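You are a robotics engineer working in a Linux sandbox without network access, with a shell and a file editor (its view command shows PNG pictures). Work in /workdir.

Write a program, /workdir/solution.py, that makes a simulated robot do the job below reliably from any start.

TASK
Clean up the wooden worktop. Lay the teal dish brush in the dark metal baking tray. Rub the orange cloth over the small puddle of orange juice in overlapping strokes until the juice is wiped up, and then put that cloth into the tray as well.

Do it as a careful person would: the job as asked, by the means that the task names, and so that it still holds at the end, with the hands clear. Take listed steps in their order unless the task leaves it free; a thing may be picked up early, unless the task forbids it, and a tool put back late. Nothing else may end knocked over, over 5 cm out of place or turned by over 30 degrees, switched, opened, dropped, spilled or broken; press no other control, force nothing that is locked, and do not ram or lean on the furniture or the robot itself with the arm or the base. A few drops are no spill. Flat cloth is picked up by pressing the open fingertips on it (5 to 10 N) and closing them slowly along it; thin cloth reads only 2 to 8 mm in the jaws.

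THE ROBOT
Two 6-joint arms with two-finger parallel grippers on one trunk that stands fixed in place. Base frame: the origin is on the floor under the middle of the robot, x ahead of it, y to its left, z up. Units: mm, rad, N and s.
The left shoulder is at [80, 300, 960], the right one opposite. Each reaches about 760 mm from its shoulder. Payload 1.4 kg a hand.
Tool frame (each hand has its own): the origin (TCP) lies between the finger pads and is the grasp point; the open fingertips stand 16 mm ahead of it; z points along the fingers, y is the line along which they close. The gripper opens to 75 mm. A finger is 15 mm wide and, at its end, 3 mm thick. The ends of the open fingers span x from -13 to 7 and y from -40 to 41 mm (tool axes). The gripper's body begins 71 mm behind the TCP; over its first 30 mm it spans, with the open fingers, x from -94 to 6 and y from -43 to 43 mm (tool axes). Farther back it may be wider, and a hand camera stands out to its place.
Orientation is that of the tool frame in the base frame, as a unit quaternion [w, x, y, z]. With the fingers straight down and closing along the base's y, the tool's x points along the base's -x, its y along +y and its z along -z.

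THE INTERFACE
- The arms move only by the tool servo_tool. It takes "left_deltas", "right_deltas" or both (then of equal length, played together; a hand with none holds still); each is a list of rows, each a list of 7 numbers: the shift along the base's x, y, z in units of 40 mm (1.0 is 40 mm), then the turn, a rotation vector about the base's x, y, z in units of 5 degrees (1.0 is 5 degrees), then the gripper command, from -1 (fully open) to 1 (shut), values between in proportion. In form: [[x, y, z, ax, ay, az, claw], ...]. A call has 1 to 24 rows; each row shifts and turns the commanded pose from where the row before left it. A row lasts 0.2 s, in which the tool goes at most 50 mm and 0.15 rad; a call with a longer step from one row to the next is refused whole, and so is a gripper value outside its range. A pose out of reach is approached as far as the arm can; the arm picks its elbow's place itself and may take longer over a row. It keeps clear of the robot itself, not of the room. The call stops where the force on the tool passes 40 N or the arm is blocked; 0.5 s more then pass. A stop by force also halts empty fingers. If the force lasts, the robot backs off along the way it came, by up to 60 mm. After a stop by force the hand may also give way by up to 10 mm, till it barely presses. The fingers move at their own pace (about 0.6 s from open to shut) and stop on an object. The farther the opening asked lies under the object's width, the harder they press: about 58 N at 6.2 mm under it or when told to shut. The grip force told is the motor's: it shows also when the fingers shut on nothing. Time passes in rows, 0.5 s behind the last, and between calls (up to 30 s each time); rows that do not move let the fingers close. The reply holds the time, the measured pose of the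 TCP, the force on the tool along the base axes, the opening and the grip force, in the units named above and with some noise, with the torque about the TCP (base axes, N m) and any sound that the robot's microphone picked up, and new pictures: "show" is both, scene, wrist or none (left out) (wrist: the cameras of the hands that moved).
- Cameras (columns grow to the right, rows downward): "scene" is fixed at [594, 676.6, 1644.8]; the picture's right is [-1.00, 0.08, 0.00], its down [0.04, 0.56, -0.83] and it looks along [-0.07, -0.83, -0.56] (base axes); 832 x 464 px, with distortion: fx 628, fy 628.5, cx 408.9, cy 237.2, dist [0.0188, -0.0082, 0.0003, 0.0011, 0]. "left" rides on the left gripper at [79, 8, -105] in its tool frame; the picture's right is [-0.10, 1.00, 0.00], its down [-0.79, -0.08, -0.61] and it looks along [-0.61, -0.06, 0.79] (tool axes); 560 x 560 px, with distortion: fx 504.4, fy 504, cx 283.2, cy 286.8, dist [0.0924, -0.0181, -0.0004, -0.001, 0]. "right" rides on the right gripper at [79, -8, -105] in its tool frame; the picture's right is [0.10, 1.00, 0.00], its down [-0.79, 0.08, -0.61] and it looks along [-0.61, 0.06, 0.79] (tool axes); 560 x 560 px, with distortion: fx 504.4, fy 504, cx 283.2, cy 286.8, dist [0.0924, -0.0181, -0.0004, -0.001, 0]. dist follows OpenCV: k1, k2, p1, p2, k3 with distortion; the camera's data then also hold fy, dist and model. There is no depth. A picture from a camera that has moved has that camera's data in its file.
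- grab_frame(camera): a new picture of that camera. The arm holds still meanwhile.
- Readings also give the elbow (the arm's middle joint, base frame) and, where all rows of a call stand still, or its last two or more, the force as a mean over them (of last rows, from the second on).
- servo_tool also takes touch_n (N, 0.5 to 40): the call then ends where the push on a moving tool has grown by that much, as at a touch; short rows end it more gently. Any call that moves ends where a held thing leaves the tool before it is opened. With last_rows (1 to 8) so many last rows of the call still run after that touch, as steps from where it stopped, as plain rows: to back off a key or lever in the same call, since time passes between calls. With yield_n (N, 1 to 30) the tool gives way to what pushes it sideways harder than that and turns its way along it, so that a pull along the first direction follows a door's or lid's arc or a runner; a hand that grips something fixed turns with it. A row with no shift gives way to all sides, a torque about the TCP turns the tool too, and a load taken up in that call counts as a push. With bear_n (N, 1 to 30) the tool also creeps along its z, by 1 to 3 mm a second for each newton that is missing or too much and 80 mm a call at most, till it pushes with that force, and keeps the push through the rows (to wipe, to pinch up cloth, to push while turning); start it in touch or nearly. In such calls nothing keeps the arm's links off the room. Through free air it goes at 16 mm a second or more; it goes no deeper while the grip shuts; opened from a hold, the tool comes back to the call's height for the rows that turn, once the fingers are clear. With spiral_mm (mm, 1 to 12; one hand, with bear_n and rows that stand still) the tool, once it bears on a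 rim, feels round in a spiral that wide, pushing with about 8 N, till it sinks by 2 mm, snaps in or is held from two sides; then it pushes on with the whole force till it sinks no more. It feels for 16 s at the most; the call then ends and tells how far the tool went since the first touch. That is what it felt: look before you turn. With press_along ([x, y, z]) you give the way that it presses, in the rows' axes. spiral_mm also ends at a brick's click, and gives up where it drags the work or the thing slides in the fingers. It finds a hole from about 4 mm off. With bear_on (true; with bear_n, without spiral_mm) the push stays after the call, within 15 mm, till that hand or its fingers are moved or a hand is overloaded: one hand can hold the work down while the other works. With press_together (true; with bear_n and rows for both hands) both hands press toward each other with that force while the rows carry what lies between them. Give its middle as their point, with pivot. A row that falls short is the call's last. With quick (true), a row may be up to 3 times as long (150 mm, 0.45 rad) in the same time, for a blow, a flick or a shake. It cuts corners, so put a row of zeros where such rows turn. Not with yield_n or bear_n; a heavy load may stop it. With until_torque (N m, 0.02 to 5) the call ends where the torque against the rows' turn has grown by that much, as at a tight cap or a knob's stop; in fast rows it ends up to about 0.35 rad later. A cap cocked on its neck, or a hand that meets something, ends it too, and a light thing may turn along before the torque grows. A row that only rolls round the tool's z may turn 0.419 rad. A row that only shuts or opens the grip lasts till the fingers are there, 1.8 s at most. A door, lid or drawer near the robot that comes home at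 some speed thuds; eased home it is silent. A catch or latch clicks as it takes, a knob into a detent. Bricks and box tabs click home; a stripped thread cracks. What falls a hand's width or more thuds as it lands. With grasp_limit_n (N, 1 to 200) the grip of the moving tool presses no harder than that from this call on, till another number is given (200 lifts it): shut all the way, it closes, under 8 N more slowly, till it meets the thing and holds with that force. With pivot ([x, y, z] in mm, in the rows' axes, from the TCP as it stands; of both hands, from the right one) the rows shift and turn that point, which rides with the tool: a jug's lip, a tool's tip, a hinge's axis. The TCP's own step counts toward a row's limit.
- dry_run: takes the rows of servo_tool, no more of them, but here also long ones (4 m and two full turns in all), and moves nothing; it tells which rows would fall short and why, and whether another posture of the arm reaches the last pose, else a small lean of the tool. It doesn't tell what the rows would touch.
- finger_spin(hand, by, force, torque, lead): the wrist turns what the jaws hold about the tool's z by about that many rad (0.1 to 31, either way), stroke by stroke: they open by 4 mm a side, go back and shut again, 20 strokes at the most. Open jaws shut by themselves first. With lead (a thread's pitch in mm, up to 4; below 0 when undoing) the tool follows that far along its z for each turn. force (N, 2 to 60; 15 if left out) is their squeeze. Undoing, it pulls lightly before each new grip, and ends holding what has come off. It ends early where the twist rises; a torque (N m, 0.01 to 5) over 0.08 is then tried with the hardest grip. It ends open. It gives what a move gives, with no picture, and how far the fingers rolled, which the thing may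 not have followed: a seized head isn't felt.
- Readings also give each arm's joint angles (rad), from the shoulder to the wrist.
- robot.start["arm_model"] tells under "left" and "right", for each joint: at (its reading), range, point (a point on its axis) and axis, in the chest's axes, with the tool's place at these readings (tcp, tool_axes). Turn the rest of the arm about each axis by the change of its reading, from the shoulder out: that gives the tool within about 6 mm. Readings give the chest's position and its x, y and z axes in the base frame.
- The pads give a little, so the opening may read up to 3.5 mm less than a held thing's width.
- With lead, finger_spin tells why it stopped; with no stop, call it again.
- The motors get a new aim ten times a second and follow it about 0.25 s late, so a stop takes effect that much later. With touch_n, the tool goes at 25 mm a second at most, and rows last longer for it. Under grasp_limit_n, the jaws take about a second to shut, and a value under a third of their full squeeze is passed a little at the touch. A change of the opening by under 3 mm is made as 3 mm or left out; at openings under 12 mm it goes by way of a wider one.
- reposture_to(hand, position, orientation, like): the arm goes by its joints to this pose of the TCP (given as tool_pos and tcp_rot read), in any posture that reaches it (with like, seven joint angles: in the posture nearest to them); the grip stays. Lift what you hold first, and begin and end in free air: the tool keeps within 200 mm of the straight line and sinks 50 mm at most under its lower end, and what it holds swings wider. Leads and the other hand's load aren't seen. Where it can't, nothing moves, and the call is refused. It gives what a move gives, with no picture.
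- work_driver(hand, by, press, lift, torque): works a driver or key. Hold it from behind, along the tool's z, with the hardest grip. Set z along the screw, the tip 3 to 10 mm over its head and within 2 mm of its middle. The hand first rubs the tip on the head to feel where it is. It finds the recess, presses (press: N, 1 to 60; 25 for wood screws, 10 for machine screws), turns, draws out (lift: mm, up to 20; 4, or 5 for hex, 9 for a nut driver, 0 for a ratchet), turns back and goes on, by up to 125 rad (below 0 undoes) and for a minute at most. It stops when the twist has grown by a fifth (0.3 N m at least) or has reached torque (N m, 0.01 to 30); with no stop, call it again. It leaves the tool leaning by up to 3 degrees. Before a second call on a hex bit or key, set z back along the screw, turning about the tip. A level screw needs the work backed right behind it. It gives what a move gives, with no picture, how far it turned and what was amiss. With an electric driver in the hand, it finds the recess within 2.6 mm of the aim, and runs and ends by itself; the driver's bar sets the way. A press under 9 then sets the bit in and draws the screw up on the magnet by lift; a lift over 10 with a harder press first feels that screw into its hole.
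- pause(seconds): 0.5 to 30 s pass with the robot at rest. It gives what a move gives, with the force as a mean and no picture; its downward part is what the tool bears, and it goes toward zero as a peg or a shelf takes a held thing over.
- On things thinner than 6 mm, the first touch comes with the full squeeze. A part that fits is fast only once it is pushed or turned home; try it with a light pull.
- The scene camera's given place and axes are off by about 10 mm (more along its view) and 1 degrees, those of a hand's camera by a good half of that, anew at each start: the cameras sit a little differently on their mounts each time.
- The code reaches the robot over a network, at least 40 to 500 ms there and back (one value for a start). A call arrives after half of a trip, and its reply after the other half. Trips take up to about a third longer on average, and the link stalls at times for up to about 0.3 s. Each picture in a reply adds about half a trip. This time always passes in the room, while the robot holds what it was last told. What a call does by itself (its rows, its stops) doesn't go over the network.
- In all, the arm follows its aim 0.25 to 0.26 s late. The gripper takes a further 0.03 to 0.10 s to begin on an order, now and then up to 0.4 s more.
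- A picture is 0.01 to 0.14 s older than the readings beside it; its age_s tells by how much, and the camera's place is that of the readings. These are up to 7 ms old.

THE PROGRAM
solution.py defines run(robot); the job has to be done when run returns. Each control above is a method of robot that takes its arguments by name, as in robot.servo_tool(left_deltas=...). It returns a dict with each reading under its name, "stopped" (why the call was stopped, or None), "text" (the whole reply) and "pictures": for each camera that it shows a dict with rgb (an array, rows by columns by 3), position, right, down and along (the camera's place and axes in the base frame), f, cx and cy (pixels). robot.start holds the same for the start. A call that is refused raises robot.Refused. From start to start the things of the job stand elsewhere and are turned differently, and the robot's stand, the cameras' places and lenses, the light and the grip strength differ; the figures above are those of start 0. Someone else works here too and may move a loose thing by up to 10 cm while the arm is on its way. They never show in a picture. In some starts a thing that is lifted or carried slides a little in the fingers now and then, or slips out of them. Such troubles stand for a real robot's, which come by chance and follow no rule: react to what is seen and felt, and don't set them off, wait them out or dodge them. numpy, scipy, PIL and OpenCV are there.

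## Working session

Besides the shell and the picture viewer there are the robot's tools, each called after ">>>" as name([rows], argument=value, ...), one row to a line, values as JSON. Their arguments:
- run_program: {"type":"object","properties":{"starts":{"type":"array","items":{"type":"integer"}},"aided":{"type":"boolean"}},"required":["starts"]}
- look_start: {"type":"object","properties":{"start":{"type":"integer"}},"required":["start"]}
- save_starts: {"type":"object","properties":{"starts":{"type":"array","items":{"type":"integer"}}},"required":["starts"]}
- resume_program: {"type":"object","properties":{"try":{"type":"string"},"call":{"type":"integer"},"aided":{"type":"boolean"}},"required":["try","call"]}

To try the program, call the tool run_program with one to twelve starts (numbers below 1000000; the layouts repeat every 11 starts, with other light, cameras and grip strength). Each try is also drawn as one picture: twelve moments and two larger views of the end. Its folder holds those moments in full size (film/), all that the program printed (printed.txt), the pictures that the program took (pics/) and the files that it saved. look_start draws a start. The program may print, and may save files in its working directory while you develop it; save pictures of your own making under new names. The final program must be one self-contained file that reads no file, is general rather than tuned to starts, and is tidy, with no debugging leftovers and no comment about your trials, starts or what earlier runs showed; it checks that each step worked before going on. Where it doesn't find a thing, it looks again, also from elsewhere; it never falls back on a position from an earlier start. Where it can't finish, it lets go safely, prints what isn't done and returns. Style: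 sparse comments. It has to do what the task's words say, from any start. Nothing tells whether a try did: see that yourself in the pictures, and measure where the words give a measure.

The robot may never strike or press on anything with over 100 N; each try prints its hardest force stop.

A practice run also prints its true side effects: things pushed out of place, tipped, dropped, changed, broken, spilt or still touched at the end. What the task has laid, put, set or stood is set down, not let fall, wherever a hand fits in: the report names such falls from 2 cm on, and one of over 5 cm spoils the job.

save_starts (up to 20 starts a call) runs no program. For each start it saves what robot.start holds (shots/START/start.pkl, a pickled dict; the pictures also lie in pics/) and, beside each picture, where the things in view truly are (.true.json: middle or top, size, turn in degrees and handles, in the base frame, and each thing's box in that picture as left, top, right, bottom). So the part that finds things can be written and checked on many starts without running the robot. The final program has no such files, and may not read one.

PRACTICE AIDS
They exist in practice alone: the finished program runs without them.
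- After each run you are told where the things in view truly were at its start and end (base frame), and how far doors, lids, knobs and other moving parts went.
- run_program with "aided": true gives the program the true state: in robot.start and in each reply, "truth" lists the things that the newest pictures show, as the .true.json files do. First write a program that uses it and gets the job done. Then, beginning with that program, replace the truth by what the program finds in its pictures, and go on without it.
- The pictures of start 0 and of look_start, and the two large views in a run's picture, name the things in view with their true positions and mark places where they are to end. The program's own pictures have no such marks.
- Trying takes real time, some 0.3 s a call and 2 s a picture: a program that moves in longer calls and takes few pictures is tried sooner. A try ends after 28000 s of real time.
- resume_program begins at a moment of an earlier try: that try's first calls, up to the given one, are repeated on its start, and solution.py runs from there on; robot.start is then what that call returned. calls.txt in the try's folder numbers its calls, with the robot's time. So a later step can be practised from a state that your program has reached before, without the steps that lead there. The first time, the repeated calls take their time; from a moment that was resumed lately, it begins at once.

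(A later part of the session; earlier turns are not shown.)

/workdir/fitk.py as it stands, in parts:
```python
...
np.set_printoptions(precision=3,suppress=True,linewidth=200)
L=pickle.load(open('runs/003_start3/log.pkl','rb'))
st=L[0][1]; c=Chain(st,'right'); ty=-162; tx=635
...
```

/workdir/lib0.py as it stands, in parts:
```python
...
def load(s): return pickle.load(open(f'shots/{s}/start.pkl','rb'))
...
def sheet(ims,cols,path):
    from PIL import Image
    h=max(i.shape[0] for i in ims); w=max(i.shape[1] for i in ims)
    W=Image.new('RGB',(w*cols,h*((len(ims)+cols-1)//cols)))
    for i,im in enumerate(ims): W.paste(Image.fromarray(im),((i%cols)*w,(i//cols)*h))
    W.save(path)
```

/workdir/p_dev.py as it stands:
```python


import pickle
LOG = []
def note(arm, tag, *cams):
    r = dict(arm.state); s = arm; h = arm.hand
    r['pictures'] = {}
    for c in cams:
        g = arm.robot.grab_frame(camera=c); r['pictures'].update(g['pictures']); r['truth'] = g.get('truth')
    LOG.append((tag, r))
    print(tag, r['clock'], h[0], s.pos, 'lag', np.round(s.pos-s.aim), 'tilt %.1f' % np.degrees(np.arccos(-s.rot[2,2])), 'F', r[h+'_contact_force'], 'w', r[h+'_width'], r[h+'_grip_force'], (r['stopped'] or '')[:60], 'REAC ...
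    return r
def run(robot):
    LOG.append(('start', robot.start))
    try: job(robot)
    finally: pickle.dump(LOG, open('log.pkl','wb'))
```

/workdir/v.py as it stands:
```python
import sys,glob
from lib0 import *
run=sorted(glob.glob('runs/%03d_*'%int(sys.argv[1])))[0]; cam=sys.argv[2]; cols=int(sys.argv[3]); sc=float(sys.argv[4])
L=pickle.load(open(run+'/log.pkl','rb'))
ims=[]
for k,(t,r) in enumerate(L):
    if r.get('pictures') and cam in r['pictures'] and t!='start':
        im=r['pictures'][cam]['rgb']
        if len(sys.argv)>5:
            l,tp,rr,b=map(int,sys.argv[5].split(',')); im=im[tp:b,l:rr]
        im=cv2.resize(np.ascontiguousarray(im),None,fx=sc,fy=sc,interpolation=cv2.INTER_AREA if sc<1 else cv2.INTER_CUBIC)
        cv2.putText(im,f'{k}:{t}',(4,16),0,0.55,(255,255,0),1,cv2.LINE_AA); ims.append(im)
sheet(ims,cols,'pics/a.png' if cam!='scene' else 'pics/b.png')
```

>>> run_program(starts=[1,2,4,5,6,7], aided=true)

```text
start 1: the program ran to its end; ended at 44 s after 33 calls; force stops 0; side effects: none; picture: runs/008_start1/film.png
truly, at the start (base frame, mm): dish brush middle [613.0, -376.0, 930.0], turned -14.0 degrees; baking tray middle [635.0, -212.0, 930.0], turned -180.0 degrees; orange face cloth middle [578.0, 72.0, 923.0], its own corners [[677.0, -32.0, 923.0], [683.0, 166.0, 923.0], [484.0, 172.0, 923.0], [478.0, -25.0, 923.0]], 100% lying open; blue flannel middle [578.0, -598.0, 923.0], its own corners [[709.0, -715.0, 924.0], [697.0, -476.0, 923.0], [455.0, -486.0, 923.0], [467.0, -725.0, 925.0]], 100% lying open; right laundry cupboard door middle [459.0, -499.0, 511.0], turned to 0.0 degrees (shut 0.0, open 100.0)
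truly, at the end (base frame, mm): dish brush middle [613.0, -376.0, 930.0], turned -14.0 degrees; baking tray middle [635.0, -212.0, 930.0], turned -180.0 degrees; orange face cloth middle [578.0, 72.0, 923.0], its own corners [[677.0, -32.0, 923.0], [683.0, 166.0, 923.0], [484.0, 172.0, 923.0], [478.0, -25.0, 923.0]], 100% lying open; laundry liquid bottle lid middle [850.0, -170.0, 1095.0], turned -90.0 degrees; laundry liquid bottle middle [850.0, -170.0, 1010.0], turned -90.0 degrees; game counter middle [949.0, -183.0, 1146.0], turned 103.0 degrees; game counter middle [949.0, -186.0, 1094.0], turned 96.0 degrees; chair leg pad middle [949.0, -105.0, 1146.0], turned 91.0 degrees; game counter middle [949.0, -200.0, 1042.0], turned 98.0 degrees; chair leg pad middle [949.0, -106.0, 1094.0], turned 126.0 degrees; top counters drawer middle [980.0, -188.0, 1153.0], slid to 0.0 (shut 0.0, open 95.0); chair leg pad middle [949.0, -120.0, 1042.0], turned 110.0 degrees; middle counters drawer middle [980.0, -188.0, 1101.0], slid to 0.0 (shut 0.0, open 95.0); game counter middle [989.0, -178.0, 1146.0], turned 97.0 degrees; top pads drawer middle [980.0, -116.0, 1153.0], slid to 0.0 (shut 0.0, open 95.0); steel nut middle [949.0, -43.0, 1095.0], turned 101.0 degrees
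truly, parts that move: right laundry cupboard door turns from 0 (shut) to 100 (open) degrees: 0 at the start, 0 to 0 on the way, 0 at the end; lantern crank turns from 0 (shut) to 360 (open) degrees: -0 at the start, -0 to -0 on the way, -0 at the end; bottom counters drawer slides from 0 (shut) to 95 (open) mm: 0 at the start, 0 to 0 on the way, 0 at the end; second green peg jaw turns from 0 (shut) to 15 (open) degrees: -0 at the start, -0 to -0 on the way, -0 at the end; second blue peg jaw turns from 0 (shut) to 15 (open) degrees: -0 at the start, -0 to -0 on the way, -0 at the end; blue peg jaw turns from 0 (shut) to 15 (open) degrees: -0 at the start, -0 to -0 on the way, -0 at the end; second orange peg jaw turns from 0 (shut) to 15 (open) degrees: -0 at the start, -0 to -0 on the way, -0 at the end; orange peg jaw turns from 0 (shut) to 15 (open) degrees: -0 at the start, -0 to -0 on the way, -0 at the end
up 1.9 r [ 281.3 -302.7 1035.5] lag [-0. -1. -4.] tilt 19.1 F [0.2, 0.7, -4.6] w 75.0 0.0  
vtray 7.5 r [ 442.9 -195.8 1195.1] lag [-1. -1. -0.] tilt 35.3 F [-6.6, -1.4, -9.3] w 75.0 0.2  
vbrush 9.8 r [ 518.5 -366.3 1118.9] lag [-3.  1.  2.] tilt 27.7 F [-9.4, 3.3, -7.8] w 75.0 0.1  
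vbrush0 13.3 r [ 497.  -356.7 1062. ] lag [-1. -0.  4.] tilt 21.8 F [2.2, -0.5, 2.8] w 75.0 0.0  
bpre 14.9 r [ 540.6 -359.3 1014.6] lag [-1. -1. -1.] tilt 26.8 F [-1.0, -0.7, -1.1] w 75.0 0.0  
bnear 17.1 r [ 575.  -366.   971.8] lag [-4.  2.  4.] tilt 26.7 F [1.0, -0.2, 0.5] w 55.0 0.1  
vtray0 20.8 r [ 437.9 -228.5 1074.4] lag [ 3.  1. -2.] tilt 18.6 F [-0.7, 0.0, -1.5] w 75.0 0.0  
vpud 23.3 r [ 460.3  -92.9 1028.6] lag [-1.  0.  2.] tilt 18.0 F [6.5, 3.8, 4.2] w 75.0 0.0  
vcloth 27.7 r [ 451.9  -37.  1160.1] lag [ 1.  1. -6.] tilt 33.3 F [-4.0, -0.3, -4.8] w 75.0 0.1  
vcloth0 32.0 r [ 457.   -25.8 1058. ] lag [-0. -2.  3.] tilt 27.6 F [-7.2, -5.5, -4.7] w 75.0 0.0  
cpre 33.7 r [ 495.6    1.5 1010.8] lag [-2.  1.  6.] tilt 32.5 F [2.3, 1.9, 2.7] w 75.0 0.0  
cnear 35.7 r [525.7  21.8 971.1] lag [-2. -0.  6.] tilt 32.9 F [-6.3, -4.6, -1.9] w 75.0 0.1  
lpud 43.3 l [ 412.1  -13.8 1070. ] lag [-1.  3.  2.] tilt 28.4 F [4.9, -3.5, 3.9] w 75.0 0.1

start 2: the program ran to its end; ended at 40 s after 33 calls; force stops 0; side effects: none; picture: runs/008_start2/film.png
truly, at the start (base frame, mm): dish brush middle [614.0, -416.0, 930.0], turned 170.0 degrees; baking tray middle [685.0, -262.0, 930.0], turned -180.0 degrees; orange face cloth middle [628.0, 22.0, 923.0], its own corners [[727.0, -82.0, 923.0], [733.0, 116.0, 923.0], [534.0, 122.0, 923.0], [528.0, -75.0, 923.0]], 100% lying open; blue flannel middle [628.0, -648.0, 923.0], its own corners [[759.0, -765.0, 924.0], [747.0, -526.0, 923.0], [505.0, -536.0, 923.0], [517.0, -775.0, 925.0]], 100% lying open
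truly, at the end (base frame, mm): dish brush middle [614.0, -416.0, 930.0], turned 170.0 degrees; baking tray middle [685.0, -262.0, 930.0], turned -180.0 degrees; orange face cloth middle [628.0, 22.0, 923.0], its own corners [[727.0, -82.0, 923.0], [733.0, 116.0, 923.0], [534.0, 122.0, 923.0], [528.0, -75.0, 923.0]], 100% lying open; laundry liquid bottle lid middle [900.0, -220.0, 1095.0], turned -90.0 degrees; laundry liquid bottle middle [900.0, -220.0, 1010.0], turned -90.0 degrees; game counter middle [999.0, -233.0, 1146.0], turned 103.0 degrees; game counter middle [999.0, -236.0, 1094.0], turned 96.0 degrees; chair leg pad middle [999.0, -155.0, 1146.0], turned 91.0 degrees; chair leg pad middle [999.0, -156.0, 1094.0], turned 126.0 degrees; top counters drawer middle [1030.0, -238.0, 1153.0], slid to 0.0 (shut 0.0, open 95.0); chair leg pad middle [999.0, -170.0, 1042.0], turned 110.0 degrees; middle counters drawer middle [1030.0, -238.0, 1101.0], slid to 0.0 (shut 0.0, open 95.0); top pads drawer middle [1030.0, -166.0, 1153.0], slid to 0.0 (shut 0.0, open 95.0); steel nut middle [999.0, -86.0, 1147.0], turned 130.0 degrees; steel nut middle [999.0, -93.0, 1095.0], turned 101.0 degrees; middle pads drawer middle [1030.0, -166.0, 1101.0], slid to 0.0 (shut 0.0, open 95.0)
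truly, parts that move: lantern crank turns from 0 (shut) to 360 (open) degrees: -0 at the start, -0 to -0 on the way, -0 at the end; second yellow peg jaw turns from 0 (shut) to 15 (open) degrees: -0 at the start, -0 to -0 on the way, -0 at the end; second green peg jaw turns from 0 (shut) to 15 (open) degrees: -0 at the start, -0 to -0 on the way, -0 at the end; green peg jaw turns from 0 (shut) to 15 (open) degrees: -0 at the start, -0 to -0 on the way, -0 at the end; second blue peg jaw turns from 0 (shut) to 15 (open) degrees: -0 at the start, -0 to -0 on the way, -0 at the end; blue peg jaw turns from 0 (shut) to 15 (open) degrees: -0 at the start, -0 to -0 on the way, -0 at the end; orange peg jaw turns from 0 (shut) to 15 (open) degrees: -0 at the start, -0 to -0 on the way, -0 at the end; second orange peg jaw turns from 0 (shut) to 15 (open) degrees: -0 at the start, -0 to -0 on the way, -0 at the end
up 1.8 r [ 221.6 -604.7 1035.4] lag [ 0. -1. -5.] tilt 19.3 F [2.5, -3.9, 0.1] w 75.0 0.0  
vtray 8.5 r [ 481.6 -225.  1186.4] lag [-2.  0. -3.] tilt 35.1 F [-5.2, -0.9, -5.7] w 75.0 0.3  
vbrush 10.4 r [ 517.7 -392.2 1114.5] lag [-2.  3.  1.] tilt 27.4 F [-8.5, 3.9, -6.5] w 75.0 0.0  
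vbrush0 13.7 r [ 496.5 -391.2 1058.8] lag [-2. -0.  2.] tilt 22.0 F [-6.7, 1.3, -3.3] w 75.0 0.0  
bpre 16.0 r [ 529.3 -400.4 1003.5] lag [ 0.  1. -4.] tilt 36.3 F [6.7, -1.2, 3.1] w 75.0 0.0  
bnear 17.8 r [ 574.3 -409.8  969.1] lag [-5.  0.  1.] tilt 36.4 F [-8.1, 1.2, -1.9] w 54.9 0.0  
vtray0 21.1 r [ 474.8 -271.6 1072.1] lag [-1. -2. -1.] tilt 21.4 F [-3.6, -0.7, -3.3] w 75.0 0.0  
vpud 23.0 r [ 502.1 -144.1 1030.4] lag [-3. -2.  5.] tilt 20.7 F [4.5, 1.4, 3.0] w 75.0 0.0  
vcloth 26.8 r [ 484.5  -75.2 1154. ] lag [ 2. -0. -8.] tilt 33.5 F [-6.5, -1.4, -6.0] w 75.0 0.1  
vcloth0 30.8 r [ 498.3  -69.2 1051.5] lag [ 0. -0.  0.] tilt 29.3 F [6.5, 3.3, 3.1] w 75.0 0.0  
cpre 32.3 r [ 539.4  -47.  1005. ] lag [-2.  0.  3.] tilt 35.9 F [5.1, 2.1, 2.2] w 75.0 0.0  
cnear 33.8 r [575.3 -27.7 969.7] lag [-3.  0.  5.] tilt 36.0 F [-1.3, -0.2, 1.0] w 75.0 0.0  
lpud 40.0 l [ 449.1  -51.9 1054.5] lag [0. 2. 2.] tilt 35.9 F [-7.9, 8.1, -7.3] w 75.0 0.0

start 4: the program ran to its end; ended at 40 s after 33 calls; force stops 0; side effects: none; picture: runs/008_start4/film.png
truly, at the start (base frame, mm): dish brush middle [590.0, -400.0, 930.0], turned 25.0 degrees; baking tray middle [635.0, -212.0, 930.0], turned -180.0 degrees; orange face cloth middle [578.0, 72.0, 923.0], its own corners [[677.0, -32.0, 923.0], [683.0, 166.0, 923.0], [484.0, 172.0, 923.0], [478.0, -25.0, 923.0]], 100% lying open; blue flannel middle [578.0, -598.0, 923.0], its own corners [[709.0, -715.0, 924.0], [697.0, -476.0, 923.0], [455.0, -486.0, 923.0], [467.0, -725.0, 925.0]], 100% lying open; right laundry cupboard door middle [459.0, -499.0, 511.0], turned to 0.0 degrees (shut 0.0, open 100.0)
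truly, at the end (base frame, mm): dish brush middle [590.0, -400.0, 930.0], turned 25.0 degrees; baking tray middle [635.0, -212.0, 930.0], turned -180.0 degrees; orange face cloth middle [578.0, 72.0, 923.0], its own corners [[677.0, -32.0, 923.0], [683.0, 166.0, 923.0], [484.0, 172.0, 923.0], [478.0, -25.0, 923.0]], 100% lying open; laundry liquid bottle lid middle [850.0, -170.0, 1095.0], turned -90.0 degrees; laundry liquid bottle middle [850.0, -170.0, 1010.0], turned -90.0 degrees; game counter middle [949.0, -183.0, 1146.0], turned 103.0 degrees; game counter middle [949.0, -186.0, 1094.0], turned 96.0 degrees; chair leg pad middle [949.0, -105.0, 1146.0], turned 91.0 degrees; chair leg pad middle [949.0, -106.0, 1094.0], turned 126.0 degrees; top counters drawer middle [980.0, -188.0, 1153.0], slid to 0.0 (shut 0.0, open 95.0); chair leg pad middle [949.0, -120.0, 1042.0], turned 110.0 degrees; middle counters drawer middle [980.0, -188.0, 1101.0], slid to 0.0 (shut 0.0, open 95.0); top pads drawer middle [980.0, -116.0, 1153.0], slid to 0.0 (shut 0.0, open 95.0); steel nut middle [949.0, -36.0, 1147.0], turned 130.0 degrees; steel nut middle [949.0, -43.0, 1095.0], turned 101.0 degrees; middle pads drawer middle [980.0, -116.0, 1101.0], slid to 0.0 (shut 0.0, open 95.0)
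truly, parts that move: right laundry cupboard door turns from 0 (shut) to 100 (open) degrees: 0 at the start, 0 to 0 on the way, 0 at the end; lantern crank turns from 0 (shut) to 360 (open) degrees: -0 at the start, -0 to -0 on the way, -0 at the end; second green peg jaw turns from 0 (shut) to 15 (open) degrees: -0 at the start, -0 to -0 on the way, -0 at the end; second blue peg jaw turns from 0 (shut) to 15 (open) degrees: -0 at the start, -0 to -0 on the way, -0 at the end; blue peg jaw turns from 0 (shut) to 15 (open) degrees: -0 at the start, -0 to -0 on the way, -0 at the end; second orange peg jaw turns from 0 (shut) to 15 (open) degrees: -0 at the start, -0 to -0 on the way, -0 at the end; orange peg jaw turns from 0 (shut) to 15 (open) degrees: -0 at the start, -0 to -0 on the way, -0 at the end; top counters drawer slides from 0 (shut) to 95 (open) mm: 0 at the start, 0 to 0 on the way, 0 at the end
up 1.8 r [ 281.4 -301.4 1037.1] lag [ 1. -0. -3.] tilt 19.5 F [-0.7, 0.2, -2.9] w 75.0 0.2  
vtray 6.8 r [ 441.9 -196.5 1194.7] lag [-2. -2. -1.] tilt 34.9 F [-3.8, -0.7, -5.3] w 75.0 0.0  
vbrush 8.8 r [ 488.8 -365.1 1109.4] lag [-1.  2.  0.] tilt 25.8 F [-9.2, 2.8, -8.6] w 75.0 0.0  
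vbrush0 14.4 r [ 489.4 -390.2 1061.4] lag [-2. -1.  4.] tilt 23.7 F [-7.8, 0.3, -4.3] w 75.0 0.0  
bpre 16.0 r [ 520.9 -430.5 1020.1] lag [-2.  1.  4.] tilt 27.0 F [-5.3, 2.2, -2.2] w 75.0 0.0  
bnear 17.7 r [ 556.9 -414.5  973. ] lag [-1.  0.  5.] tilt 27.5 F [5.3, -2.5, 3.7] w 55.0 0.1  
vtray0 21.0 r [ 438.1 -229.6 1074.3] lag [ 3.  0. -2.] tilt 18.9 F [8.0, 0.1, 5.0] w 75.0 0.0  
vpud 22.7 r [ 459.   -95.7 1028.6] lag [-3. -2.  2.] tilt 18.0 F [-8.0, -4.1, -4.8] w 75.0 0.0  
vcloth 26.6 r [ 452.5  -35.8 1159.1] lag [ 2.  3. -7.] tilt 33.2 F [0.7, 0.4, -1.0] w 75.0 0.1  
vcloth0 30.6 r [ 457.7  -24.3 1053.9] lag [ 0. -0. -1.] tilt 27.2 F [5.6, 3.2, 3.7] w 75.0 0.1  
cpre 31.8 r [ 494.8    1.8 1009. ] lag [-3.  1.  5.] tilt 31.9 F [-7.0, -3.6, -2.0] w 75.0 0.0  
cnear 33.3 r [524.8  22.8 971.8] lag [-3.  1.  7.] tilt 32.6 F [-5.7, -3.7, -0.6] w 75.0 0.0  
lpud 40.0 l [ 412.3  -15.9 1073.5] lag [-1.  1.  6.] tilt 28.3 F [-1.0, 1.4, -1.8] w 75.0 0.1

start 5: the program ran to its end; ended at 44 s after 33 calls; force stops 0; side effects: none; picture: runs/008_start5/film.png
truly, at the start (base frame, mm): dish brush middle [548.0, -376.0, 930.0], turned -170.0 degrees; baking tray middle [635.0, -212.0, 930.0], turned -180.0 degrees; orange face cloth middle [578.0, 72.0, 923.0], its own corners [[677.0, -32.0, 923.0], [683.0, 166.0, 923.0], [484.0, 172.0, 923.0], [478.0, -25.0, 923.0]], 100% lying open; blue flannel middle [578.0, -598.0, 923.0], its own corners [[709.0, -715.0, 924.0], [697.0, -476.0, 923.0], [455.0, -486.0, 923.0], [467.0, -725.0, 925.0]], 100% lying open; right laundry cupboard door middle [459.0, -499.0, 511.0], turned to 0.0 degrees (shut 0.0, open 100.0)
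truly, at the end (base frame, mm): dish brush middle [548.0, -376.0, 930.0], turned -170.0 degrees; baking tray middle [635.0, -212.0, 930.0], turned -180.0 degrees; orange face cloth middle [578.0, 72.0, 923.0], its own corners [[677.0, -32.0, 923.0], [683.0, 166.0, 923.0], [484.0, 172.0, 923.0], [478.0, -25.0, 923.0]], 100% lying open; laundry liquid bottle lid middle [850.0, -170.0, 1095.0], turned -90.0 degrees; laundry liquid bottle middle [850.0, -170.0, 1010.0], turned -90.0 degrees; game counter middle [949.0, -183.0, 1146.0], turned 103.0 degrees; game counter middle [949.0, -186.0, 1094.0], turned 96.0 degrees; game counter middle [949.0, -200.0, 1042.0], turned 98.0 degrees; chair leg pad middle [949.0, -105.0, 1146.0], turned 91.0 degrees; chair leg pad middle [949.0, -106.0, 1094.0], turned 126.0 degrees; chair leg pad middle [949.0, -120.0, 1042.0], turned 110.0 degrees; top counters drawer middle [980.0, -188.0, 1153.0], slid to 0.0 (shut 0.0, open 95.0); middle counters drawer middle [980.0, -188.0, 1101.0], slid to 0.0 (shut 0.0, open 95.0); top pads drawer middle [980.0, -116.0, 1153.0], slid to 0.0 (shut 0.0, open 95.0); bottom counters drawer middle [980.0, -188.0, 1049.0], slid to 0.0 (shut 0.0, open 95.0); steel nut middle [949.0, -36.0, 1147.0], turned 130.0 degrees
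truly, parts that move: right laundry cupboard door turns from 0 (shut) to 100 (open) degrees: 0 at the start, 0 to 0 on the way, 0 at the end; lantern crank turns from 0 (shut) to 360 (open) degrees: -0 at the start, -0 to -0 on the way, -0 at the end; second yellow peg jaw turns from 0 (shut) to 15 (open) degrees: -0 at the start, -0 to -0 on the way, -0 at the end; second green peg jaw turns from 0 (shut) to 15 (open) degrees: -0 at the start, -0 to -0 on the way, -0 at the end; second blue peg jaw turns from 0 (shut) to 15 (open) degrees: -0 at the start, -0 to -0 on the way, -0 at the end; green peg jaw turns from 0 (shut) to 15 (open) degrees: -0 at the start, -0 to -0 on the way, -0 at the end; blue peg jaw turns from 0 (shut) to 15 (open) degrees: -0 at the start, -0 to -0 on the way, -0 at the end; top counters drawer slides from 0 (shut) to 95 (open) mm: 0 at the start, 0 to 0 on the way, 0 at the end
up 1.9 r [ 230.5 -594.9 1033.3] lag [-0. -2. -7.] tilt 19.2 F [1.6, -1.7, 0.0] w 75.1 0.1  
vtray 8.9 r [ 445.2 -195.5 1195.6] lag [ 1. -1. -0.] tilt 35.0 F [-3.6, -0.6, -4.6] w 75.1 0.0  
vbrush 11.0 r [ 461.  -350.6 1124.3] lag [1. 1. 8.] tilt 24.9 F [3.2, -1.0, 3.6] w 75.1 0.0  
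vbrush0 14.8 r [ 449.6 -361.7 1065. ] lag [3. 0. 4.] tilt 19.4 F [-7.5, 0.2, -5.1] w 75.1 0.1  
bpre 16.6 r [ 475.3 -389.  1013. ] lag [-0. -0. -3.] tilt 26.0 F [7.1, -1.2, 3.3] w 75.1 0.1  
bnear 18.5 r [ 509.8 -382.5  968.9] lag [-4. -0.  1.] tilt 26.9 F [-5.4, 0.9, -2.1] w 55.1 0.0  
vtray0 22.2 r [ 433.  -228.1 1075.3] lag [-1.  1. -1.] tilt 19.0 F [-8.7, -1.9, -7.2] w 75.1 0.0  
vpud 24.4 r [ 475.4  -83.3 1034.1] lag [14.  9.  7.] tilt 22.1 F [-10.9, -6.8, -9.2] w 75.1 0.1  
vcloth 28.8 r [ 456.4  -36.2 1162.3] lag [ 5.  3. -4.] tilt 34.3 F [-3.1, -0.9, -5.2] w 75.1 0.0  
vcloth0 33.0 r [ 458.5  -22.1 1062.1] lag [2. 1. 7.] tilt 29.0 F [-2.2, -1.5, -0.9] w 75.1 0.1  
cpre 34.5 r [ 499.     4.5 1002.3] lag [ 2.  4. -2.] tilt 31.6 F [4.9, 4.1, 2.9] w 75.1 0.0  
cnear 36.3 r [526.9  22.3 969.1] lag [-1.  0.  4.] tilt 33.0 F [-9.9, -7.1, -3.5] w 75.1 0.1  
lpud 43.5 l [ 413.1  -15.5 1071.9] lag [-1.  1.  4.] tilt 28.4 F [-0.4, 0.3, -0.7] w 75.1 0.1

start 6: the program ran to its end; ended at 51 s after 33 calls; force stops 0; side effects: bib was laid on the spill, not wiped over it; picture: runs/008_start6/film.png
truly, at the start (base frame, mm): dish brush middle [593.0, -343.0, 930.0], turned 164.0 degrees; baking tray middle [635.0, -162.0, 930.0], turned -180.0 degrees; orange face cloth middle [578.0, 122.0, 923.0], its own corners [[677.0, 18.0, 923.0], [683.0, 216.0, 923.0], [484.0, 222.0, 923.0], [478.0, 25.0, 923.0]], 100% lying open; blue flannel middle [578.0, -548.0, 923.0], its own corners [[709.0, -665.0, 924.0], [697.0, -426.0, 923.0], [455.0, -436.0, 923.0], [467.0, -675.0, 925.0]], 100% lying open; right laundry cupboard door middle [459.0, -449.0, 511.0], turned to 0.0 degrees (shut 0.0, open 100.0)
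truly, at the end (base frame, mm): dish brush middle [593.0, -343.0, 930.0], turned 164.0 degrees; baking tray middle [635.0, -162.0, 930.0], turned -180.0 degrees; orange face cloth middle [578.0, 122.0, 923.0], its own corners [[677.0, 18.0, 923.0], [683.0, 216.0, 923.0], [484.0, 222.0, 923.0], [478.0, 25.0, 923.0]], 100% lying open; laundry liquid bottle lid middle [850.0, -120.0, 1095.0], turned -90.0 degrees; laundry liquid bottle middle [850.0, -120.0, 1010.0], turned -90.0 degrees; game counter middle [949.0, -133.0, 1146.0], turned 103.0 degrees; game counter middle [949.0, -136.0, 1094.0], turned 96.0 degrees; chair leg pad middle [949.0, -55.0, 1146.0], turned 91.0 degrees; game counter middle [949.0, -150.0, 1042.0], turned 98.0 degrees; top counters drawer middle [980.0, -138.0, 1153.0], slid to 0.0 (shut 0.0, open 95.0); middle counters drawer middle [980.0, -138.0, 1101.0], slid to 0.0 (shut 0.0, open 95.0); top pads drawer middle [980.0, -66.0, 1153.0], slid to 0.0 (shut 0.0, open 95.0); steel nut middle [949.0, 14.0, 1147.0], turned 130.0 degrees; steel nut middle [949.0, 7.0, 1095.0], turned 101.0 degrees; bottom counters drawer middle [980.0, -138.0, 1049.0], slid to 0.0 (shut 0.0, open 95.0); middle pads drawer middle [980.0, -66.0, 1101.0], slid to 0.0 (shut 0.0, open 95.0)
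truly, parts that move: right laundry cupboard door turns from 0 (shut) to 100 (open) degrees: 0 at the start, 0 to 0 on the way, 0 at the end; lantern crank turns from 0 (shut) to 360 (open) degrees: -0 at the start, -0 to -0 on the way, -0 at the end; second green peg jaw turns from 0 (shut) to 15 (open) degrees: -0 at the start, -0 to -0 on the way, -0 at the end; second blue peg jaw turns from 0 (shut) to 15 (open) degrees: -0 at the start, -0 to -0 on the way, -0 at the end; blue peg jaw turns from 0 (shut) to 15 (open) degrees: -0 at the start, -0 to -0 on the way, -0 at the end; second orange peg jaw turns from 0 (shut) to 15 (open) degrees: -0 at the start, -0 to -0 on the way, -0 at the end; orange peg jaw turns from 0 (shut) to 15 (open) degrees: -0 at the start, -0 to -0 on the way, -0 at the end; second purple peg jaw turns from 0 (shut) to 15 (open) degrees: -0 at the start, -0 to -0 on the way, -0 at the end
up 1.9 r [ 284.3 -298.8 1035.5] lag [ 1.  0. -4.] tilt 19.7 F [-0.8, -0.9, -2.1] w 74.9 0.0  
vtray 8.3 r [ 448.4 -163.9 1200. ] lag [-1. -2.  3.] tilt 35.7 F [-2.8, -0.5, -1.5] w 74.9 0.1  
vbrush 11.2 r [ 507.  -342.3 1120.8] lag [-1.  1.  1.] tilt 26.7 F [-5.5, 2.4, -4.0] w 74.9 0.0  
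vbrush0 15.1 r [ 482.5 -329.5 1062.8] lag [ 0. -0.  4.] tilt 20.3 F [5.0, -0.7, 3.8] w 74.9 0.0  
bpre 17.3 r [ 519.6 -321.5 1010.1] lag [-0.  0. -4.] tilt 28.3 F [7.8, -1.2, 3.6] w 74.9 0.1  
bnear 19.8 r [ 555.2 -332.4  970.3] lag [-4.  1.  2.] tilt 29.0 F [-9.6, 1.5, -4.6] w 55.0 0.0  
vtray0 24.1 r [ 437.5 -191.3 1069.6] lag [ 1. -1. -5.] tilt 19.1 F [-2.1, -1.3, -3.5] w 74.9 0.1  
vpud 27.4 r [ 461.9  -46.9 1029. ] lag [4. 2. 4.] tilt 22.1 F [-9.0, -4.7, -4.8] w 74.9 0.1  
vcloth 32.1 r [ 4.6470e+02 -2.0000e-01  1.1657e+03] lag [8. 4. 3.] tilt 37.8 F [-6.9, -1.8, -7.1] w 74.9 0.0  
vcloth0 36.9 r [ 452.2   15.1 1050. ] lag [-2. -0.  1.] tilt 30.8 F [-8.2, -7.8, -6.2] w 74.9 0.1  
cpre 39.2 r [493.2  45.7 995. ] lag [-1.  1. -5.] tilt 37.2 F [7.7, 5.8, 3.2] w 74.9 0.2  
cnear 41.5 r [527.3  72.4 971.6] lag [-0.  1.  6.] tilt 39.8 F [-13.3, -9.2, -4.6] w 74.9 0.1  
lpud 49.3 l [ 415.9   23.5 1074.6] lag [1. 0. 2.] tilt 25.0 F [-7.6, 7.6, -7.8] w 74.9 0.2

start 7: the program ran to its end; ended at 40 s after 33 calls; force stops 0; side effects: bib was laid on the spill, not wiped over it; picture: runs/008_start7/film.png
truly, at the start (base frame, mm): dish brush middle [560.0, -368.0, 930.0], turned -180.0 degrees; baking tray middle [635.0, -162.0, 930.0], turned -180.0 degrees; orange face cloth middle [578.0, 122.0, 923.0], its own corners [[677.0, 18.0, 923.0], [683.0, 216.0, 923.0], [484.0, 222.0, 923.0], [478.0, 25.0, 923.0]], 100% lying open; blue flannel middle [578.0, -548.0, 923.0], its own corners [[709.0, -665.0, 924.0], [697.0, -426.0, 923.0], [455.0, -436.0, 923.0], [467.0, -675.0, 925.0]], 100% lying open; green rechargeable cell middle [630.0, -800.0, 944.0], turned 90.0 degrees; right laundry cupboard door middle [459.0, -449.0, 511.0],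 turned to 0.0 degrees (shut 0.0, open 100.0)
truly, at the end (base frame, mm): dish brush middle [560.0, -368.0, 930.0], turned -180.0 degrees; baking tray middle [635.0, -162.0, 930.0], turned -180.0 degrees; orange face cloth middle [578.0, 122.0, 923.0], its own corners [[677.0, 18.0, 923.0], [683.0, 216.0, 923.0], [484.0, 222.0, 923.0], [478.0, 26.0, 923.0]], 100% lying open; laundry liquid bottle lid middle [850.0, -120.0, 1095.0], turned -90.0 degrees; laundry liquid bottle middle [850.0, -120.0, 1010.0], turned -90.0 degrees; game counter middle [949.0, -133.0, 1146.0], turned 103.0 degrees; game counter middle [949.0, -136.0, 1094.0], turned 96.0 degrees; game counter middle [949.0, -150.0, 1042.0], turned 98.0 degrees; chair leg pad middle [949.0, -55.0, 1146.0], turned 91.0 degrees; chair leg pad middle [949.0, -56.0, 1094.0], turned 126.0 degrees; top counters drawer middle [980.0, -138.0, 1153.0], slid to 0.0 (shut 0.0, open 95.0); middle counters drawer middle [980.0, -138.0, 1101.0], slid to 0.0 (shut 0.0, open 95.0); top pads drawer middle [980.0, -66.0, 1153.0], slid to 0.0 (shut 0.0, open 95.0); steel nut middle [949.0, 14.0, 1147.0], turned 130.0 degrees; steel nut middle [949.0, 7.0, 1095.0], turned 101.0 degrees; bottom counters drawer middle [980.0, -138.0, 1049.0], slid to 0.0 (shut 0.0, open 95.0)
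truly, parts that move: right laundry cupboard door turns from 0 (shut) to 100 (open) degrees: 0 at the start, 0 to 0 on the way, 0 at the end; lantern crank turns from 0 (shut) to 360 (open) degrees: -0 at the start, -0 to -0 on the way, -0 at the end; lantern button slides from 0 (shut) to 2 (open) mm: -0 at the start, -0 to -0 on the way, -0 at the end; second green peg jaw turns from 0 (shut) to 15 (open) degrees: -0 at the start, -0 to -0 on the way, -0 at the end; second blue peg jaw turns from 0 (shut) to 15 (open) degrees: -0 at the start, -0 to -0 on the way, -0 at the end; blue peg jaw turns from 0 (shut) to 15 (open) degrees: -0 at the start, -0 to -0 on the way, -0 at the end; second orange peg jaw turns from 0 (shut) to 15 (open) degrees: -0 at the start, -0 to -0 on the way, -0 at the end; orange peg jaw turns from 0 (shut) to 15 (open) degrees: -0 at the start, -0 to -0 on the way, -0 at the end
up 1.8 r [ 250.7 -579.1 1034.5] lag [ 0.  1. -5.] tilt 19.1 F [0.5, 0.2, -1.6] w 75.1 0.1  
vtray 8.5 r [ 448.7 -161.  1199.5] lag [-0. -0.  2.] tilt 36.1 F [1.0, -1.2, 0.4] w 75.1 0.1  
vbrush 10.6 r [ 472.5 -348.9 1121.2] lag [-1.  2.  3.] tilt 25.3 F [1.4, -0.5, 2.9] w 75.1 0.0  
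vbrush0 13.7 r [ 453.9 -352.4 1062.7] lag [1. 0. 2.] tilt 18.5 F [5.1, -1.1, 3.2] w 75.1 0.1  
bpre 15.4 r [ 485.  -367.6 1010.9] lag [-0.  0. -4.] tilt 27.1 F [8.0, -0.8, 3.3] w 75.1 0.0  
bnear 17.1 r [ 520.  -369.9  968.7] lag [-5. -2.  1.] tilt 28.0 F [-9.0, 1.4, -2.5] w 55.1 0.0  
vtray0 20.3 r [ 434.4 -191.  1074.9] lag [-0. -2.  0.] tilt 19.7 F [-1.8, -0.8, -2.2] w 75.1 0.1  
vpud 22.3 r [ 472.4  -39.9 1032. ] lag [16.  9.  7.] tilt 25.0 F [-12.3, -7.0, -8.6] w 75.1 0.0  
vcloth 26.4 r [ 466.     3.  1164.8] lag [10.  6.  1.] tilt 38.3 F [-9.0, -1.9, -8.9] w 75.1 0.1  
vcloth0 30.4 r [ 453.1   15.1 1049.1] lag [ 0. -1.  0.] tilt 30.4 F [8.4, 5.5, 6.1] w 75.1 0.0  
cpre 31.9 r [493.7  46.3 997.8] lag [-1.  1. -2.] tilt 37.7 F [8.9, 7.8, 4.7] w 75.1 0.0  
cnear 33.4 r [528.   73.4 983.1] lag [ 0.  2. 18.] tilt 41.3 F [-9.7, -7.0, -1.5] w 75.1 0.2  
lpud 39.9 l [ 414.9   23.7 1075. ] lag [-0.  0.  3.] tilt 25.2 F [-7.8, 7.6, -6.5] w 75.1 0.0
```

```bash
cd /workdir; sed -i 's/flush=True)/file=open("notes.txt","a"))/' p_dev.py; cat > v2.py <<'E'
import sys,glob
from lib0 import *
# usage: v2.py 'runglob' tag:cam,tag:cam cols scale [crop]
ims=[]
for run in sorted(sum([glob.glob('runs/'+g) for g in sys.argv[1].split(',')],[])):
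    L=pickle.load(open(run+'/log.pkl','rb'))
    for tc in sys.argv[2].split(','):
        tag,cam=tc.split(':')
        for t,r in L:
            if t.split()[0]==tag and cam in r['pictures']:
                im=r['pictures'][cam]['rgb']; sc=float(sys.argv[4])
                if len(sys.argv)>5:
                    l,tp,rr,b=map(int,sys.argv[5].split(',')); im=im[tp:b,l:rr]
                im=cv2.resize(np.ascontiguousarray(im),None,fx=sc,fy=sc,interpolation=cv2.INTER_AREA if sc<1 else cv2.INTER_CUBIC)
                cv2.putText(im,run.split('start')[1]+':'+t,(4,14),0,0.5,(255,255,0),1,cv2.LINE_AA); ims.append(im)
sheet(ims,int(sys.argv[3]),'pics/a.png')
E
python3 v2.py '008_*' vpud:right,lpud:left 4 0.75 0,0,560,330
```

```text
(no output)
```

View /workdir/pics/a.png

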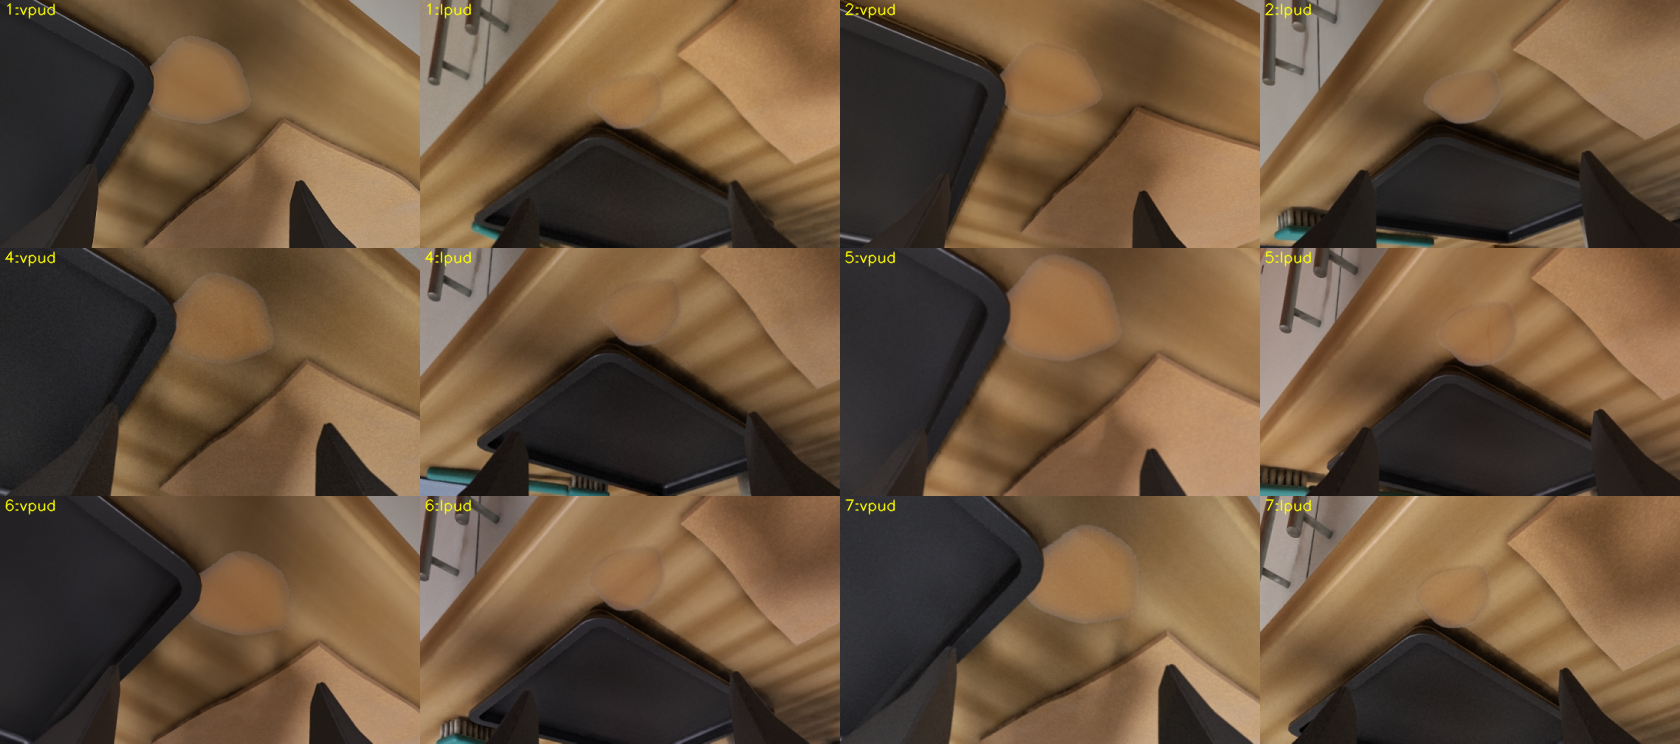

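```bash
cd /workdir; cat p_arm.py p_dev.py p_exp.py > solution.py
```

```text
(no output)
```

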